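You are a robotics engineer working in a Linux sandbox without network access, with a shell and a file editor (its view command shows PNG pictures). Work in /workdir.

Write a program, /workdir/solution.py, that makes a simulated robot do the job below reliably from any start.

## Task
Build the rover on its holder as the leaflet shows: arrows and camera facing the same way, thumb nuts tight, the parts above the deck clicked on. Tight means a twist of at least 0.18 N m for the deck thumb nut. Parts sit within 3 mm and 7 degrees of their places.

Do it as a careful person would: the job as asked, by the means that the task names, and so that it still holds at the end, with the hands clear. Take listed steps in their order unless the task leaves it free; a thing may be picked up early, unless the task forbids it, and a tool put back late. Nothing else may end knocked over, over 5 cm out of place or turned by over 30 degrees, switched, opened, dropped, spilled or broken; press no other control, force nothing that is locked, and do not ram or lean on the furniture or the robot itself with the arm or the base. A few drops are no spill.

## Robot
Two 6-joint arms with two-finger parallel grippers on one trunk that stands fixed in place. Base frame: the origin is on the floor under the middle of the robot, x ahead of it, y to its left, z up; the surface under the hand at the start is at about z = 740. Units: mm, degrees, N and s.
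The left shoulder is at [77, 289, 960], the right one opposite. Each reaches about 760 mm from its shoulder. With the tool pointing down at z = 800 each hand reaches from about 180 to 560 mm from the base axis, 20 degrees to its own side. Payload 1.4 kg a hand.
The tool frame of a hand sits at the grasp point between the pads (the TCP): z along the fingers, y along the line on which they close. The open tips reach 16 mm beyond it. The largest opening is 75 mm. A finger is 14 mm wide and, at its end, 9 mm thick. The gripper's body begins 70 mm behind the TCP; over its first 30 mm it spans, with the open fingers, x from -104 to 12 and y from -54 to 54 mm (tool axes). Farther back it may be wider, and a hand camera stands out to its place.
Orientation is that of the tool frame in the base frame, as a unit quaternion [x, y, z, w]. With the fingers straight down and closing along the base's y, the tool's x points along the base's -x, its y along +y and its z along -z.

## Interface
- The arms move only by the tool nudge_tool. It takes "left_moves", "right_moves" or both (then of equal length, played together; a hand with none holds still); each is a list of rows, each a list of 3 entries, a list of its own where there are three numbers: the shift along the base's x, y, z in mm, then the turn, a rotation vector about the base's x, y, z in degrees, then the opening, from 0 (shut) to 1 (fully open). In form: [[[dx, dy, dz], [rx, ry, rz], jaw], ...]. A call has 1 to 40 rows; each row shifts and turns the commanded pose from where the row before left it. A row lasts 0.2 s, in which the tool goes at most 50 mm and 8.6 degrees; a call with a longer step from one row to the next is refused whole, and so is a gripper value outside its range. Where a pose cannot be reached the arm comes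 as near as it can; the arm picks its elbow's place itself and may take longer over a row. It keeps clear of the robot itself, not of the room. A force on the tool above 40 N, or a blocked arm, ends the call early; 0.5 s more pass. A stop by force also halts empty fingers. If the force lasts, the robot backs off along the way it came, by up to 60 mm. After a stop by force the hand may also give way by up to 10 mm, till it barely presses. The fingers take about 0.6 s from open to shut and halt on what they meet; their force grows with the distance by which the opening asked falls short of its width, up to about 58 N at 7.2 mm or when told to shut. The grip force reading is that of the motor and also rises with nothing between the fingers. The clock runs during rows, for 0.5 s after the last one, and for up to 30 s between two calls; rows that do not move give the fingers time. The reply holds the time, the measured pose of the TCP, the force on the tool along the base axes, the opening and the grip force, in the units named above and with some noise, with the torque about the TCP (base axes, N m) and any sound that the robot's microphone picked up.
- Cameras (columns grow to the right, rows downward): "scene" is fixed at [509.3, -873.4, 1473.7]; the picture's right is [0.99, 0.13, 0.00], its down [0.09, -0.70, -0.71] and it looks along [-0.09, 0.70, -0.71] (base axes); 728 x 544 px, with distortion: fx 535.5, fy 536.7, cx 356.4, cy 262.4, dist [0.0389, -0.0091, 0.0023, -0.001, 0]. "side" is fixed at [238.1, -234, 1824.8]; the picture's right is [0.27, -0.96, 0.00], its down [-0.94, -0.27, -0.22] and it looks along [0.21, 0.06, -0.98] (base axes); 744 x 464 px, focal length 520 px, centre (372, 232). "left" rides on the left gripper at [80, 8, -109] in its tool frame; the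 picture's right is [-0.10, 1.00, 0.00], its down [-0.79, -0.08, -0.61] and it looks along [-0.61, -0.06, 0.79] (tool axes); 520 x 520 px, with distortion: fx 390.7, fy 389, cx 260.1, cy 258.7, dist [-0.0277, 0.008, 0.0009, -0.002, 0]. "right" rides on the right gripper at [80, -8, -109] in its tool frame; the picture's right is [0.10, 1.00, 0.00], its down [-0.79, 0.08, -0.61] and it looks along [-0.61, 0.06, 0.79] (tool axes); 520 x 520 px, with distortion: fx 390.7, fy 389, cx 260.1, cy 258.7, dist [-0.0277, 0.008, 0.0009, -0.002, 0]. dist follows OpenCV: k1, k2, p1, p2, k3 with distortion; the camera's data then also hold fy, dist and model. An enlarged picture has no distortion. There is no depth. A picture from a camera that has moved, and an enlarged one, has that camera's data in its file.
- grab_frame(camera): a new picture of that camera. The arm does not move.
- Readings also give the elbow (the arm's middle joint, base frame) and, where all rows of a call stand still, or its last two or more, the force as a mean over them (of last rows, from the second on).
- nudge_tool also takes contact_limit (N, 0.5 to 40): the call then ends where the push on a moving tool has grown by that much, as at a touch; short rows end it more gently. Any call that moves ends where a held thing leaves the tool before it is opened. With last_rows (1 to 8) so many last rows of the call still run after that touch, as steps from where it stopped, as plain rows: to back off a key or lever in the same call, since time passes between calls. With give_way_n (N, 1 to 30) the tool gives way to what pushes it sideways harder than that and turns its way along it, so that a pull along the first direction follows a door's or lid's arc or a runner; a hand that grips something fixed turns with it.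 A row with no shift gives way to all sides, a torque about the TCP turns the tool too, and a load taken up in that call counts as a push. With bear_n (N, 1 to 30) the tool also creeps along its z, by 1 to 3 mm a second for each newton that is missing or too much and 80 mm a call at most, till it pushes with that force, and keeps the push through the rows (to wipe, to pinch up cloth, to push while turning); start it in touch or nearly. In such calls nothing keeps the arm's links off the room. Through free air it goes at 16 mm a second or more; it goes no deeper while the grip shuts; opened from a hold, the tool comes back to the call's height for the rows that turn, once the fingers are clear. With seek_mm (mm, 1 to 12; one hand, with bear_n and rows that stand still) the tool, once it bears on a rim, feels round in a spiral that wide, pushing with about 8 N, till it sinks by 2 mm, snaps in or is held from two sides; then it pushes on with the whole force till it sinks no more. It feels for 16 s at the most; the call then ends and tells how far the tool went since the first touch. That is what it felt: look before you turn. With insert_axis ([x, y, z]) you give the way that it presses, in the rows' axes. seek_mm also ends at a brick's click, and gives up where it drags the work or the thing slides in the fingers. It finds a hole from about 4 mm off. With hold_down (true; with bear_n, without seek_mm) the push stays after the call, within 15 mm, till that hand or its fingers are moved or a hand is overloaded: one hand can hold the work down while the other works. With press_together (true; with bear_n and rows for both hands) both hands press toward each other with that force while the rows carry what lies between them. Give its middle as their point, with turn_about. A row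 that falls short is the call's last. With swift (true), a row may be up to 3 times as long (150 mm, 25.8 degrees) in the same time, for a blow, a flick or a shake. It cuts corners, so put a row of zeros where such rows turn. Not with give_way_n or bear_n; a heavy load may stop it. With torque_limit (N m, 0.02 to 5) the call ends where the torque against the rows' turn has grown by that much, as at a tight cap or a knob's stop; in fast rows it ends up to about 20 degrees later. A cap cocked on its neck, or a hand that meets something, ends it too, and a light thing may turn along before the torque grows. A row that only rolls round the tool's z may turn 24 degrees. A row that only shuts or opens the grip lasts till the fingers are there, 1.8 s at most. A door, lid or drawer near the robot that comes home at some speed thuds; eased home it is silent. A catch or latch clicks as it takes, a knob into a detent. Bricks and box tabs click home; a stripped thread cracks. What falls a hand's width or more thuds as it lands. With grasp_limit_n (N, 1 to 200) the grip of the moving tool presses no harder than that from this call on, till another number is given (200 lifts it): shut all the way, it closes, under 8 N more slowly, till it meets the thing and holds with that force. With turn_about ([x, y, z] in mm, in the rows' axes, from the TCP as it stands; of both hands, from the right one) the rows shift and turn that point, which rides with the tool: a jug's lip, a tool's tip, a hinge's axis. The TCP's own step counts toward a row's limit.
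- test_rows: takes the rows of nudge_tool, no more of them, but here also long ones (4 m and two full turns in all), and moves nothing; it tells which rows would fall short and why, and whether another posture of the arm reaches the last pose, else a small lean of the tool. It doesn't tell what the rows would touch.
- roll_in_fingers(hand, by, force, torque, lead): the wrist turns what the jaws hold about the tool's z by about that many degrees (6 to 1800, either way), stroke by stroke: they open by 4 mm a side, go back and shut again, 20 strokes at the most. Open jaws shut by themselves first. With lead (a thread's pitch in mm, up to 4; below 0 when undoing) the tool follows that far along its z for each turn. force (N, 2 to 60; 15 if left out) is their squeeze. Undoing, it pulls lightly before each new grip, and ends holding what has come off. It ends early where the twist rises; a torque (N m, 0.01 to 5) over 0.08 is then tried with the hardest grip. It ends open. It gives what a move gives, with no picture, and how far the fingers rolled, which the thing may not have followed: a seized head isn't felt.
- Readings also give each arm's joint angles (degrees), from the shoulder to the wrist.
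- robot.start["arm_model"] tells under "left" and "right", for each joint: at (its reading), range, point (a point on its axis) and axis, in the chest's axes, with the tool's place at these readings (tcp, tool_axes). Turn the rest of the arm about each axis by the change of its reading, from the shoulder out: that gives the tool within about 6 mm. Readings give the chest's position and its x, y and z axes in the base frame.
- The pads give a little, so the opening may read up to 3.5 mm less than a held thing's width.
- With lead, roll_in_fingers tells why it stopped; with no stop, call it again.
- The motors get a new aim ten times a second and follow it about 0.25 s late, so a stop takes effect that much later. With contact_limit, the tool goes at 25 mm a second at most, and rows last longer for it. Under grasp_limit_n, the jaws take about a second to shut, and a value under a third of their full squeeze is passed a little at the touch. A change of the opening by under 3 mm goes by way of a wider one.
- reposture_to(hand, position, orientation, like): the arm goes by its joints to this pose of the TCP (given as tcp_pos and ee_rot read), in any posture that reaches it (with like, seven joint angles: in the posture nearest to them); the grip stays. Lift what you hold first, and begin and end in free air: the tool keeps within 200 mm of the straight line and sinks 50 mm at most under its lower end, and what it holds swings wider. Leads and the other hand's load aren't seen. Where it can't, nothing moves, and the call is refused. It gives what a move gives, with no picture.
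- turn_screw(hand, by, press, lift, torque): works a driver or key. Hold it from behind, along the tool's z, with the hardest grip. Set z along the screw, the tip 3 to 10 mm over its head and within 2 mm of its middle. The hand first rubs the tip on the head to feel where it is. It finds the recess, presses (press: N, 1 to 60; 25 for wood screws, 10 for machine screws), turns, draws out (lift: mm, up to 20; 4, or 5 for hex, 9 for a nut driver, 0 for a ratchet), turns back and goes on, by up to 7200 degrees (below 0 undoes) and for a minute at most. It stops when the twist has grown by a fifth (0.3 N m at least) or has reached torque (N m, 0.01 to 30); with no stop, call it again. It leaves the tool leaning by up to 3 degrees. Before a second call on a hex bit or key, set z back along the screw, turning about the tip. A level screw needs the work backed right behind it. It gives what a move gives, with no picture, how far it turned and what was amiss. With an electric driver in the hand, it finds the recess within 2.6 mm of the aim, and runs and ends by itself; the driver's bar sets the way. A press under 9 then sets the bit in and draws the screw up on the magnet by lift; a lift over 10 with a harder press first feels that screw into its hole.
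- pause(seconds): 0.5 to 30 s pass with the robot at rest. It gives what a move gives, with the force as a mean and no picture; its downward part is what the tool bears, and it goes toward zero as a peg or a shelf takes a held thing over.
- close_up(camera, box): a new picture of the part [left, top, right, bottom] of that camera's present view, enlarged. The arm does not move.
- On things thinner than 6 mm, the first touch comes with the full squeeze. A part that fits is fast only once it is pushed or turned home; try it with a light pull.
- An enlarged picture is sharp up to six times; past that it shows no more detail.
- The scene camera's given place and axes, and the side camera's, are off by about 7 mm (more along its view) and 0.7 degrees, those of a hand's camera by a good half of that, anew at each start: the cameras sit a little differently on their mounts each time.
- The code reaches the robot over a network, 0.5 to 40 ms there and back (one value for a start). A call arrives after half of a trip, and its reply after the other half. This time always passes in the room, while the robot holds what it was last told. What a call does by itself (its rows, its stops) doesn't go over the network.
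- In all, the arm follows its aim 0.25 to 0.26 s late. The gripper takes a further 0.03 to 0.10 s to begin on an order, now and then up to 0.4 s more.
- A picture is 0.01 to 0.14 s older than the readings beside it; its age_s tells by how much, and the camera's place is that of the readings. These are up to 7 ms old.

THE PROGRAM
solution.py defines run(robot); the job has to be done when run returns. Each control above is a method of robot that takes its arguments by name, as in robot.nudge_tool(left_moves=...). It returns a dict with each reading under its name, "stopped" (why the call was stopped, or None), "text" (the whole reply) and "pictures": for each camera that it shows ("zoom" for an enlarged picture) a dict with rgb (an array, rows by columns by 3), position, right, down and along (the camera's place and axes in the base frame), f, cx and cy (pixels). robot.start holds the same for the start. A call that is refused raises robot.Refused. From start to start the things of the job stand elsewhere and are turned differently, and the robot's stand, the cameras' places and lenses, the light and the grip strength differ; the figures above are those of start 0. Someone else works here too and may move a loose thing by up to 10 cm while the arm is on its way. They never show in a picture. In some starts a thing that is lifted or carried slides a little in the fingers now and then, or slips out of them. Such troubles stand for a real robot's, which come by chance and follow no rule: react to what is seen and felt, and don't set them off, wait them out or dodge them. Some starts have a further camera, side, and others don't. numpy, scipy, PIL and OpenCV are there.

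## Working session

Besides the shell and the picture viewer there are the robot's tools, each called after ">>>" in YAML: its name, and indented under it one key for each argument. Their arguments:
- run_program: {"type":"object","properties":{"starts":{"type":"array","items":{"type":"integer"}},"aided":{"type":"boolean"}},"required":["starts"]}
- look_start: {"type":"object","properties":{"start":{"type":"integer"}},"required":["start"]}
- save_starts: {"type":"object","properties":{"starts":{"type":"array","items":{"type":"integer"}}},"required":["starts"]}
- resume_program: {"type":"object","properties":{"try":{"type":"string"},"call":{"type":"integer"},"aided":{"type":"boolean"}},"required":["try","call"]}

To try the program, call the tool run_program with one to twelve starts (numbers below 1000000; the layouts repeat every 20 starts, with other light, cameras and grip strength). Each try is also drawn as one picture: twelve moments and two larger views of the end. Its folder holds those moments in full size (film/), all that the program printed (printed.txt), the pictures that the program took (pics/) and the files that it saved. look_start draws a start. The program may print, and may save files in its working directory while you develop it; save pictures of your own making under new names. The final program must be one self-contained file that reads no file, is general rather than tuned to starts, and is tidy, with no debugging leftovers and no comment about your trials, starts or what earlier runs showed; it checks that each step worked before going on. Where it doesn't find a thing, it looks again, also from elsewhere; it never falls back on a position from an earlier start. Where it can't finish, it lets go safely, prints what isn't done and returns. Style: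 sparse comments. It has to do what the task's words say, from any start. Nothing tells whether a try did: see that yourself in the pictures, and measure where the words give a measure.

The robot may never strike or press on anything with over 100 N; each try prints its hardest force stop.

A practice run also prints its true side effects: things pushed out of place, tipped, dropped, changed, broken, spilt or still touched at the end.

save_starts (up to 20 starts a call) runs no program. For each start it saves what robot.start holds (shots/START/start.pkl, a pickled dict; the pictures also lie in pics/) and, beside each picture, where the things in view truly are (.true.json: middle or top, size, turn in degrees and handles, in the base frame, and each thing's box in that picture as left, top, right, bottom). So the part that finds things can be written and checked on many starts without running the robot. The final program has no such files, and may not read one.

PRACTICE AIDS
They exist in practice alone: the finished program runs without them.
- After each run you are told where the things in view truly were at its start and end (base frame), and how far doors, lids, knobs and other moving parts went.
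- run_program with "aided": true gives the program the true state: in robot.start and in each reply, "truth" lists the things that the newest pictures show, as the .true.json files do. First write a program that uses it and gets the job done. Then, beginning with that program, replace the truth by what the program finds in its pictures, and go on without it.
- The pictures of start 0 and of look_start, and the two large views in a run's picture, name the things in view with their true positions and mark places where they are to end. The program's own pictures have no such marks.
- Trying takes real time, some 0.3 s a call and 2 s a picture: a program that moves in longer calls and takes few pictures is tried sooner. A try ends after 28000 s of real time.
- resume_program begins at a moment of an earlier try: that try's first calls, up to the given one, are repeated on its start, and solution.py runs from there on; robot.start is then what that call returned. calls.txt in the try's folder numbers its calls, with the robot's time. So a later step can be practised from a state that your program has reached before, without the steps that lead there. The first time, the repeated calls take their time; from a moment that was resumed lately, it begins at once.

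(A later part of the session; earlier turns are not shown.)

```bash
cd /workdir && ls && wc -l src/*.py && cat tools/build.sh && cat solution.py && cat tools/harness.py
```

```text
__pycache__
dev
lib.py
pics
py
resume.txt
runs
shots
solution.py
src
start0
tools
v
    87 src/10_base.py
   137 src/20_shape.py
   142 src/25_parts.py
   261 src/30_fit.py
   134 src/35_table.py
   275 src/40_arm.py
   118 src/45_world.py
   306 src/50_plan.py
    45 src/55_steps.py
   141 src/60_survey.py
    66 src/65_seek.py
   147 src/70_skills.py
   159 src/75_fit_in.py
    50 src/80_main.py
  2068 total
#!/bin/bash
cd /workdir; cat src/*.py > lib.py
import sys; sys.path[:0]=['/workdir','/workdir/tools']
from harness import *
def run(robot):
    try:
        job=begin(robot)
        if robot.start['time']>0:
            for a in job.arms: a.synchronise()
        job.build(); job.travel(job.active,PARK); print('DONE')
    except Unfinished as e: print('UNFINISHED',e)
    except Exception: print(traceback.format_exc()[-500:])
    finish()
import sys,os,pickle,copyreg,time,json,traceback,io
import lib
from lib import *
np.set_printoptions(suppress=True,precision=2,linewidth=170)
NAMED={k:v for k,v in vars(lib).items() if isinstance(v,Kind)}
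NAMED.update({k+'.shape':v.shape for k,v in list(NAMED.items())})
IDS={id(v):k for k,v in NAMED.items()}
class Pk(pickle.Pickler):
    def persistent_id(self,o):
        if isinstance(o,Spy): return 'robot'
        return IDS.get(id(o))
def dump(o,f):
    with open(f,'wb') as h: Pk(h).dump(o)
def load(f,robot=None):
    class U(pickle.Unpickler):
        def persistent_load(self,k): return robot if k=='robot' else NAMED[k]
    return U(open(f,'rb')).load()
class Spy:
    def __init__(s,robot,n=0): s.r=robot; s.n=n; s.start=robot.start; s.Refused=robot.Refused; s.t=robot.start.get('time',0); s.log=[]
    def __getattr__(s,k):
        f=getattr(s.r,k)
        def g(**kw):
            s.n+=1; r=f(**kw); s.t=r.get('time',s.t); s.last=r if 'left_tcp_pos' in r else s.last
            s.log.append((s.n,k,kw,{a:b for a,b in r.items() if a!='pictures'}))
            if k not in('close_up','grab_frame') and heard(r['text']): say(k,'TEXT',heard(r['text']))
            return r
        return g
CUR={}
START=int(os.getcwd().split('start')[1]) if '_start' in os.getcwd() else None
def fmt(x):
    if isinstance(x,np.ndarray): return '['+' '.join(f'{v:.1f}' for v in x.ravel())+']'
    return f'{x:.2f}' if isinstance(x,(float,np.floating)) else str(x)
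def say(*a,view=None,item=None):
    spy=CUR.get('spy'); n=spy.n if spy else 0; line=f'{n} '+' '.join(map(fmt,a))
    if 'log' in CUR: CUR['log'].write(line+'\n'); CUR['log'].flush()
    else: print(line)
    if view is not None and spy:
        os.makedirs('views',exist_ok=True); V=CUR.setdefault('view',[None,[]])
        if V[0] is not view: V[:]=[view,[]]
        V[1].append((line,item)); dump((dict(rgb=view.rgb,f=view.f[0],fy=view.f[1],cx=view.c[0]+.5,cy=view.c[1]+.5),view.T,view.wood,view.blockers,V[1]),f'views/{n}.pkl')
def checkpoint(job,step=None):
    if 'spy' in CUR: dump(job,f"ck{CUR['spy'].n}.pkl")
def heard(t): return ' '.join(l for l in t.split('\n') if not l.startswith(('left_','right_','left joints','right joints','time','chest','stops so')))[:400]
lib.heard=heard; lib.say=say; lib.checkpoint=checkpoint
def getview(run,n):
    p,T,w,bl,items=load(f'/workdir/runs/{run}/views/{n}.pkl'); return View(p,T,w,bl),items
def begin(robot):
    """a Job, fresh or from the checkpoint named in /workdir/resume.txt (run call)"""
    CUR['log']=open('say.txt','w')
    if robot.start['time']>0:
        run,n=[l.split() for l in open('/workdir/resume.txt') if l.split()[0].endswith(f'start{START}')][-1]; spy=CUR['spy']=Spy(robot,int(n)); f=f'/workdir/runs/{run}/ck{n}.pkl'
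        if os.path.exists(f): job=load(f,spy)
        else:
            job=load(f"/tmp/w{run.split('start')[1]}.pkl",spy)
        job.__class__=Job; job.__dict__.setdefault('fitted',{}); job.__dict__.setdefault('held',None); job.__dict__.setdefault('hold',None)
        for a in job.arms:
            a.robot=spy; a.sounds=''; a.read(robot.start); a.__dict__.pop('sag',None); a.__dict__.setdefault('load',(0.,np.zeros(3)))
    else:
        spy=CUR['spy']=Spy(robot); job=Job(spy); job.survey()
    return job
def finish():
    spy=CUR['spy']; dump(spy.log,'calls.pkl'); print('calls',spy.n,'cpu',round(time.process_time()))
```

```bash
cd /workdir && cat src/10_base.py src/20_shape.py src/25_parts.py
```

```text
"""Builds the rover: finds the parts by fitting their shapes to camera pictures, then fits them in the leaflet's order."""
import functools
import itertools

import cv2
import numpy as np
from scipy.ndimage import distance_transform_edt
from scipy.optimize import least_squares
from scipy.spatial import ConvexHull, cKDTree
from scipy.spatial.transform import Rotation

TABLE = 740.0
UP = np.array([0.0, 0.0, 1.0])
DEG = np.pi / 180


# ---------------------------------------------------------------- poses

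def spin(axis, degrees):
    """Rotation matrices about a coordinate axis, for one angle or an array of them."""
    a = np.asarray(degrees, float) * DEG
    i, j = (axis + 1) % 3, (axis + 2) % 3
    R = np.zeros(a.shape + (3, 3))
    R[..., axis, axis] = 1
    R[..., i, i] = R[..., j, j] = np.cos(a)
    R[..., j, i] = np.sin(a)
    R[..., i, j] = -np.sin(a)
    return R


def pose(p=(0, 0, 0), R=np.eye(3)):
    p, R = np.asarray(p, float), np.asarray(R, float)
    T = np.zeros(np.broadcast_shapes(p.shape[:-1], R.shape[:-2]) + (4, 4))
    T[..., :3, :3], T[..., :3, 3], T[..., 3, 3] = R, p, 1
    return T


def flat(x, y, z, yaw=0.0):
    return pose((x, y, z), spin(2, yaw))


def inv(T):
    R = np.swapaxes(T[..., :3, :3], -1, -2)
    return pose(-(R @ T[..., :3, 3:])[..., 0], R)


def apply(T, X):
    return np.asarray(X, float) @ np.swapaxes(T[..., :3, :3], -1, -2) + (T[:3, 3] if T.ndim == 2 else T[..., None, :3, 3])


def shifted(T, d):
    T = T.copy()
    T[..., :3, 3] += d
    return T


def twist_pose(v):
    """Pose from a shift in mm and a rotation vector in degrees."""
    v = np.asarray(v, float)
    return pose(v[..., :3], Rotation.from_rotvec(v[..., 3:] * DEG).as_matrix())


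def pose_twist(T):
    return np.concatenate([T[..., :3, 3], Rotation.from_matrix(T[..., :3, :3]).as_rotvec() / DEG], -1)


def yaw_of(T):
    return np.arctan2(T[1, 0] - T[0, 1], T[0, 0] + T[1, 1]) / DEG


def angle(a, b):
    return np.arccos(np.clip(np.sum(unit(a) * unit(b), -1), -1, 1)) / DEG


def norm(v):
    return np.linalg.norm(v, axis=-1)


def unit(v):
    v = np.asarray(v, float)
    return v / np.maximum(norm(v), 1e-9)[..., None]


def wrap(a, period=360.0):
    return (a + period / 2) % period - period / 2


# ---------------------------------------------------------------- shapes

COLOURS = ['wood', 'black', 'grey', 'white', 'steel', 'green', 'blue', 'red', 'yellow', 'beech', 'any']


class Solid:
    """A convex piece of one colour. Its edges are 'all' used, only the 'outline', that of its 'walls', or 'none'."""

    def __init__(self, points, colour, edges='all'):
        hull = ConvexHull(np.asarray(points, float))
        self.points, self.colour, self.kind = hull.points[hull.vertices], colour, edges
        self.planes = np.unique(hull.equations.round(5), axis=0)
        self.faces = np.concatenate([hull.points[hull.simplices], hull.equations[:, None, :3]], 1)
        face, side = np.nonzero(hull.neighbors > np.arange(len(hull.simplices))[:, None])
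        a, b = hull.equations[face, :3], hull.equations[hull.neighbors[face, side], :3]
        ends = [hull.points[hull.simplices[face, (side + k) % 3]] for k in (1, 2)]
        bend = angle(a, b)
        level = np.maximum(np.abs(a[:, 2]), np.abs(b[:, 2])) > 0.9999
        keep = (bend > 0.3) & (edges != 'none') & ~(level & (edges == 'walls'))
        self.edges = np.stack(ends + [a, b], 1)[keep]
        self.sharp = (bend[keep] > 40) & (edges == 'all')

    def moved(self, T):
        return Solid(apply(T, self.points), self.colour, self.kind)


class Mark:
    """A closed line on a flat face: the rim of a hole or of a printed patch."""

    def __init__(self, points, colour, normal=UP):
        self.points, self.colour, self.normal = np.asarray(points, float), colour, np.asarray(normal, float)
        n = np.tile(self.normal, (len(self.points), 1))
        self.edges = np.stack([self.points, np.roll(self.points, -1, 0), n, n], 1)
        self.sharp = np.ones(len(n), bool)

    def moved(self, T):
        return Mark(apply(T, self.points), self.colour, T[:3, :3] @ self.normal)


def ring(r, z, at=(0, 0), n=32):
    a = np.arange(n) * 2 * np.pi / n
    r = r / np.sqrt(np.cos(np.pi / n))
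    return np.c_[at[0] + r * np.cos(a), at[1] + r * np.sin(a), np.full(n, float(z))]


def square(hx, hy, z, at=(0, 0)):
    return np.array([[at[0] + i * hx, at[1] + j * hy, z] for i, j in ((1, 1), (-1, 1), (-1, -1), (1, -1))], float)


def lathe(profile, colour, at=(0, 0), edges='all', n=32):
    return Solid(np.vstack([ring(r, z, at, n) for r, z in profile]), colour, edges)


def block(hx, hy, z0, z1, colour, at=(0, 0), round_=0.0, edges='all'):
    corners = np.vstack([square(hx - round_, hy - round_, z, at) for z in (z0 + round_, z1 - round_)])
    if round_:
        signs = np.sign(corners - corners.mean(0))
        steps = unit([s for s in itertools.product((0, 1), repeat=3) if any(s)])
        corners = (corners[:, None] + 1.04 * round_ * signs[:, None] * steps).reshape(-1, 3)
        corners = np.clip(corners, [at[0] - hx, at[1] - hy, z0], [at[0] + hx, at[1] + hy, z1])
    return Solid(corners, colour, 'outline' if round_ and edges == 'all' else edges)


class Shape:
    """Solids and marks that move as one body."""

    def __init__(self, pieces):
        self.pieces = pieces
        self.solids = [p for p in pieces if isinstance(p, Solid)]
        self.edges = np.concatenate([p.edges for p in pieces])
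        self.sharp = np.concatenate([p.sharp for p in pieces])
        owner = np.concatenate([np.full(len(p.edges), i) for i, p in enumerate(pieces)])
        self.middles = np.array([p.points.mean(0) for p in pieces])[owner]
        self.colours = np.array([COLOURS.index(p.colour) for p in pieces])[owner]
        self.points = np.vstack([s.points for s in self.solids])
        self.centre = (self.points.min(0) + self.points.max(0)) / 2
        self.radius = norm(self.points - self.centre).max()
        self.balls = np.array([[*s.points.mean(0), norm(s.points - s.points.mean(0)).max()] for s in self.solids])

    @functools.lru_cache(maxsize=None)
    def skin(self, spacing):
        """Points spread over the surface, with their normals and colours."""
        faces = np.concatenate([s.faces for s in self.solids])
        colours = np.concatenate([np.full(len(s.faces), COLOURS.index(s.colour)) for s in self.solids])
        sides = faces[:, 1:3] - faces[:, :1]
        area = np.cumsum(norm(np.cross(sides[:, 0], sides[:, 1]))) / 2
        k = np.searchsorted(area, np.arange(0, area[-1], spacing ** 2))
        u = np.arange(len(k))[:, None] * [0.7548777, 0.5698403] % 1
        u = np.where(u.sum(1, keepdims=True) > 1, 1 - u, u)
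        X, normals, colours = faces[k, 0] + np.einsum('ij,ijk->ik', u, sides[k]), faces[k, 3], colours[k]
        for mark in self.pieces:
            if isinstance(mark, Mark):
                sense = np.cross(mark.edges[:, 1] - mark.points, X[:, None] - mark.points) @ mark.normal
                on = (np.abs((X - mark.points[0]) @ mark.normal) < 0.2) & (np.abs(np.sign(sense).sum(1)) == len(mark.points))
                colours[on] = COLOURS.index(mark.colour)
        bare = self.gap(X + 0.3 * normals) > 0
        return X[bare], normals[bare], colours[bare]

    @functools.lru_cache(maxsize=None)
    def cloud(self, spacing):
        """Corners and surface points, for keeping clear of."""
        X, normals, _ = self.skin(spacing)
        X = np.vstack([self.points, X[normals[:, 2] > -0.9] if self.radius > 80 else X])
        return X[np.unique(np.floor(X / (0.6 * spacing)), axis=0, return_index=True)[1]]

    def hides(self, eye, X, grow=-0.15):
        """Which of the points X lie behind or inside the body, seen from eye."""
        rays, to = X - eye, self.balls[:, :3] - eye
        near = np.sum(to * to, 1)[:, None] - (to @ unit(rays).T) ** 2 < (self.balls[:, 3:] + max(grow, 0)) ** 2
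        out = np.zeros(len(X), bool)
        for k in np.nonzero(near.any(1))[0]:
            planes, which = self.solids[k].planes, np.nonzero(near[k] & ~out)[0]
            room = grow - planes[:, :3] @ eye - planes[:, 3]
            rate = (planes[:, :3] / (room[:, None] + 1e-9)) @ rays[which].T
            enter = rate[room < 0].min(0, initial=np.inf)
            out[which] = (enter > 1) & (enter > rate[room >= 0].max(0, initial=0))
        return out

    def gap(self, X):
        """Roughly how far the points X are from the body; below zero inside it."""
        return np.min([(X @ s.planes[:, :3].T + s.planes[:, 3]).max(-1) for s in self.solids], 0)


class Field:
    """The distance to a shape, looked up on a grid; it levels off at the margin."""

    def __init__(self, shape, cell, margin):
        self.low, self.cell = shape.points.min(0) - margin, cell
        axes = [np.arange(low, high + margin, cell) for low, high in zip(self.low, shape.points.max(0))]
        outside = np.array([shape.gap(layer) > cell / 4 for layer in np.stack(np.meshgrid(*axes, indexing='ij'), -1)])
        self.values = np.minimum(cell * distance_transform_edt(outside), margin - cell).astype(np.float32)

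    def __call__(self, X):
        index = (X * np.float32(1 / self.cell) + np.float32(0.5 - self.low / self.cell)).astype(np.int32)
        return self.values.take(np.ravel_multi_index(np.moveaxis(index, -1, 0), self.values.shape, mode='clip'))


# ---------------------------------------------------------------- the kit

X_AXIS, Y_AXIS = np.eye(3)[:2]
Z_TO_Y = pose(R=spin(0, -90))
PLATE = 4.0
CHASSIS_TOP = TABLE + 28
STUDS = [spin(2, way)[:, 0] * 87 for way in (270, 30, 150)]
STUD_TOP = 55.0
DECK_TOP = 44.0
PINS = [(i * 22, 52 + j * 14) for i in (-1, 1) for j in (-1, 1)]


def plate(colour, arrow):
    """The six-sided plate of chassis and deck, its top at z = 0, its arrow pointing along -y."""
    rim = []
    for k in range(6):
        sides = spin(2, [90 + 60 * k, 150 + 60 * k])[:, :2, 0]
        corner = np.linalg.solve(sides, np.roll([95, 103], k) - 6.2)
        rim += list(corner + 6.2 * spin(2, np.linspace(90, 150, 4) + 60 * k)[:, :2, 0])
    return [Solid([[x, y, z] for x, y in rim for z in (0, -PLATE)], colour),
            Mark([[-11, -arrow, 0.1], [11, -arrow, 0.1], [0, -arrow - 20, 0.1]], 'yellow')]


def pocket(T, hx, hy, height):
    walls = []
    for k, (a, b) in enumerate([(hx, hy), (hy, hx)] * 2):
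        section = ((b, 0), (b + 2.65, 0), (b + 2.65, height), (b + 1.4, height), (b, height - 2.1))
        wall = Solid([[x, y, z] for x in (-a - 2.65, a + 2.65) for y, z in section], 'blue')
        walls.append(wall.moved(T @ flat(0, 0, 0, 90 * k)))
    return walls


def peg(half, z0, z1, colour, at=(0, 0)):
    return Solid(np.vstack([square(half, half, z0, at), square(half, half, z1 - 2.4, at),
                            square(half - 1.2, half - 1.2, z1, at)]), colour)


def drive_pieces():
    def axle(y):
        return pose((-11, y, 12.45)) @ Z_TO_Y

    roller = lathe([(2.9, -8.5), (4.5, -3), (4.5, 3), (2.9, 8.5)], 'black', edges='outline', n=10)
    roller = roller.moved(pose((23.15, 0, 0), spin(0, 90)))
    spoke = block(4.7, 2.7, -2.9, 2.9, 'white', (20.7, 0), edges='outline')
    pieces = [block(22.4, 17.4, 0, 24.7, 'black', round_=1.5),
              lathe([(3.7, 17.4), (3.7, 27.8)], 'yellow', edges='walls', n=12).moved(axle(0)),
              lathe([(18.45, 27.8), (18.45, 46.9)], 'white', n=24).moved(axle(0))]
    for k in range(12):
        row = axle(32.9 if k % 2 else 42.9) @ flat(0, 0, 0, 30 * k)
        pieces += [roller.moved(row), spoke.moved(row @ flat(0, 0, 0, 30))]
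    return pieces


def finger(side, gap):
    levels = ((15.4, -7.3, 2.75, 0.2, 2.5), (-11.2, -28.4, 7.6, 0.7, 4), (-58.5, -78, 27.1, 5.3, 10))
    cuts = [[[x, side * (gap / 2 + y), z] for x, y in ((6.8, 0), (6.8, front), (back, inner), (back, outer))]
            for z, back, front, inner, outer in levels]
    return [Solid(cuts[k] + cuts[k + 1], 'black', 'walls') for k in (0, 1)]


@functools.lru_cache(maxsize=None)
def hand_shape(gap):
    """What a hand's camera sees of that hand."""
    return Shape(finger(-1, gap) + finger(1, gap) + [block(58, max(54, gap / 2 + 27), -100, -55, 'black', (-46, 0), edges='none')])


FINGER = Shape(finger(1, 0) + [block(7, 4.5, -20, 16, 'black', (0, 4.5))])
BODY = Shape([block(58, 54, -100, -58, 'black', (-46, 0)), lathe([(38, -100), (38, -205)], 'black', (-44, 0), n=8),
              block(45, 14, -116, -100, 'black', (30, 0)),
              block(13, 25, -26, 1, 'black').moved(pose((80, 0, -109), spin(1, -37.6)))])


class Kind:
    """A sort of thing: its shape, the ways down in which it can rest, and the turns that leave it the same or alike."""

    def __init__(self, name, pieces, downs=(-UP,), period=360, alike=0, two_ended=False):
        self.name, self.shape, self.period, self.alike = name, Shape(pieces), period, alike
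        self.colour = pieces[0].colour
        self.downs = unit(downs)
        self.twins = pose(R=spin(2, np.arange(0, 360, period or 15)))
        if two_ended:
            self.twins = np.vstack([self.twins, self.twins @ pose(2 * self.shape.centre, spin(0, 180))])

    def resting(self, down, x=0.0, y=0.0, yaw=0.0):
        """Its pose with its middle over a place on the table."""
        lean = np.cross(down, -UP)
        axis = unit(lean) if norm(lean) > 1e-6 else X_AXIS
        R = spin(2, yaw) @ Rotation.from_rotvec(axis * angle(down, -UP) * DEG).as_matrix()
        middle = R @ self.shape.centre
        return pose((x - middle[0], y - middle[1], TABLE - (self.shape.points @ R[2]).min()), R)


CHASSIS = Kind('chassis', plate('blue', 48) + pocket(flat(0, -3.9, 0), 34, 17, 8) +
               [wall for k in range(3) for wall in pocket(flat(0, 0, 0, 120 * k) @ flat(0, 72.2, 0), 23.2, 18.3, 7.6)] +
               [lathe([(3, 0), (3, STUD_TOP - 3), (2.2, STUD_TOP)], 'steel', at[:2], n=16) for at in STUDS] +
               [Mark(ring(3.5, 0, (x, 30)), 'any') for x in (-52.5, 52.5)], alike=60)
DECK = Kind('deck', plate('white', 40) + [Mark(ring(3.5, 0, at[:2]), 'any') for at in STUDS] +
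            [peg(8, 0, 23, 'white', (0, -2)), peg(4.5, 0, 10, 'white', (50, -22))] +
            [lathe([(3.55, 0), (3.55, 4)], 'yellow', at, n=16) for at in PINS] +
            [lathe([(1.6, 4), (1.6, 9.5), (0.9, 11)], 'yellow', at, n=12) for at in PINS], alike=60)
BATTERY = Kind('battery', [block(32.7, 15.85, 0, 24, 'green', round_=2.4), Mark(square(25.1, 11.1, 24.05), 'white')],
               (-UP, UP, Y_AXIS, -Y_AXIS, X_AXIS, -X_AXIS), 180)
DRIVE = Kind('wheel drive', drive_pieces(),
             ((0, -0.33, -0.94), (0, -0.33, 0.94), -Y_AXIS, Y_AXIS, (-0.94, -0.33, 0), (0.99, 0.1, 0)))
SPACER = Kind('spacer', [lathe([(8, 0), (8, 40)], 'yellow'), Mark(ring(3.55, 40), 'any'), Mark(ring(3.55, 0), 'any', -UP)],
              (-UP, X_AXIS), 0, two_ended=True)
NUT = Kind('thumb nut', [lathe([(13.75, 2), (13.75, 14.4)], 'black', edges='outline'),
                         lathe([(8, 0), (8, 2)], 'black', edges='none', n=12),
                         Mark(ring(4.75, 14.45), 'yellow'), Mark(ring(3.2, 14.45), 'any')], (-UP, UP, X_AXIS), 0)
BUTTON = Kind('stop button', [lathe([(15.05, 0), (15.05, 16.25)], 'yellow'),
                              lathe([(14.5, 19.8), (15.5, 20.8), (15.5, 26.7), (13.2, 28.8), (7.7, 30.4), (1, 31)], 'red',
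                                    edges='outline')], (-UP, UP, X_AXIS), 0)
BOARD = Kind('driver board', [block(28, 20, 0, 1.4, 'green'), block(9.7, 10, 1.4, 17.9, 'steel')] +
             [block(4, 7, 1.4, 7.7, 'white', (x, 0)) for x in (-22.1, 22.1)] +
             [block(11.3, 2, 1.4, 2.7, 'black', (0, y)) for y in (-15.5, 15.5)] +
             [Mark(ring(2.07, 1.4, (x, y - 52), 16), 'any') for x, y in PINS],
             (-UP, UP, (0, 0.86, 0.52), (0, -0.86, 0.52)), 180)
MAST = Kind('mast', [block(17, 17, 0, 30, 'grey', round_=2.9), block(8, 8, 28, 86.2, 'grey', round_=1.3),
                     peg(4.5, 86.2, 95.2, 'grey')], (-UP, X_AXIS, (0.98, 0, 0.19)), 90)
CAMERA = Kind('camera', [block(12.6, 12.6, 0, 16.8, 'black', round_=2), block(17, 8, 16.8, 46, 'black', (0, 2.4), 2),
                         lathe([(7, -13.5), (7, -5.6)], 'black', n=20).moved(pose((0, 0, 31.6)) @ Z_TO_Y)],
              (-UP, UP, X_AXIS, -X_AXIS, (0, 1, 0.07), -Y_AXIS), alike=180)
REST = Kind('wheel rest', [block(115, 20, 0, 20, 'wood')], period=180)
KIT = {BATTERY: 1, DRIVE: 3, SPACER: 3, NUT: 3, BUTTON: 1, BOARD: 1, MAST: 1, CAMERA: 1}
WEIGHTS = {BATTERY: 1.0, DRIVE: 0.9, DECK: 1.2, MAST: 0.4, CAMERA: 0.3}

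# Where each part can be pinched: the point, the axis along which the fingers close, the width, and a cost.
PINCHES = {
    BATTERY: [((0, 0, 18), Y_AXIS, 31.7, 0), ((0, 0, 12), Y_AXIS, 31.7, 0.1), ((0, 0, 18), X_AXIS, 65.4, 1.5),
              ((0, 0, 12), UP, 24, 0.2)],
    DRIVE: [((0, 7, 17.5), X_AXIS, 44.8, 0), ((0, -3, 17.5), X_AXIS, 44.8, 0.3), ((-11, 14.8, 17.5), Y_AXIS, 64.5, 0.7),
            ((-11, 37.9, 14), X_AXIS, 55, 1.0), ((4, 5, 12.35), UP, 24.7, 0.2)],
    SPACER: [((0, 0, 29), Y_AXIS, 16, 0), ((0, 0, 20), Y_AXIS, 16, 0.15)],
    DECK: [((0, -2, 11.5), X_AXIS, 16, 0), ((0, -2, 11.5), Y_AXIS, 16, 0)],
    NUT: [((0, 0, 10.5), Y_AXIS, 27.5, 0)],
    BUTTON: [((0, 0, 11), Y_AXIS, 30.5, 0), ((0, 0, 16), Y_AXIS, 30.5, 0.4)],
    BOARD: [((0, 0, 12.5), Y_AXIS, 20, 0), ((0, 0, 14), X_AXIS, 19.4, 0.4)],
    MAST: [((0, 0, 66), Y_AXIS, 16, 0), ((0, 0, 50), Y_AXIS, 16, 0.1), ((0, 0, 20), Y_AXIS, 34, 0.3)],
    CAMERA: [((0, 2.4, 30), X_AXIS, 34, 0), ((0, -1.5, 31.6), Y_AXIS, 23.9, 0.5)],
}
```

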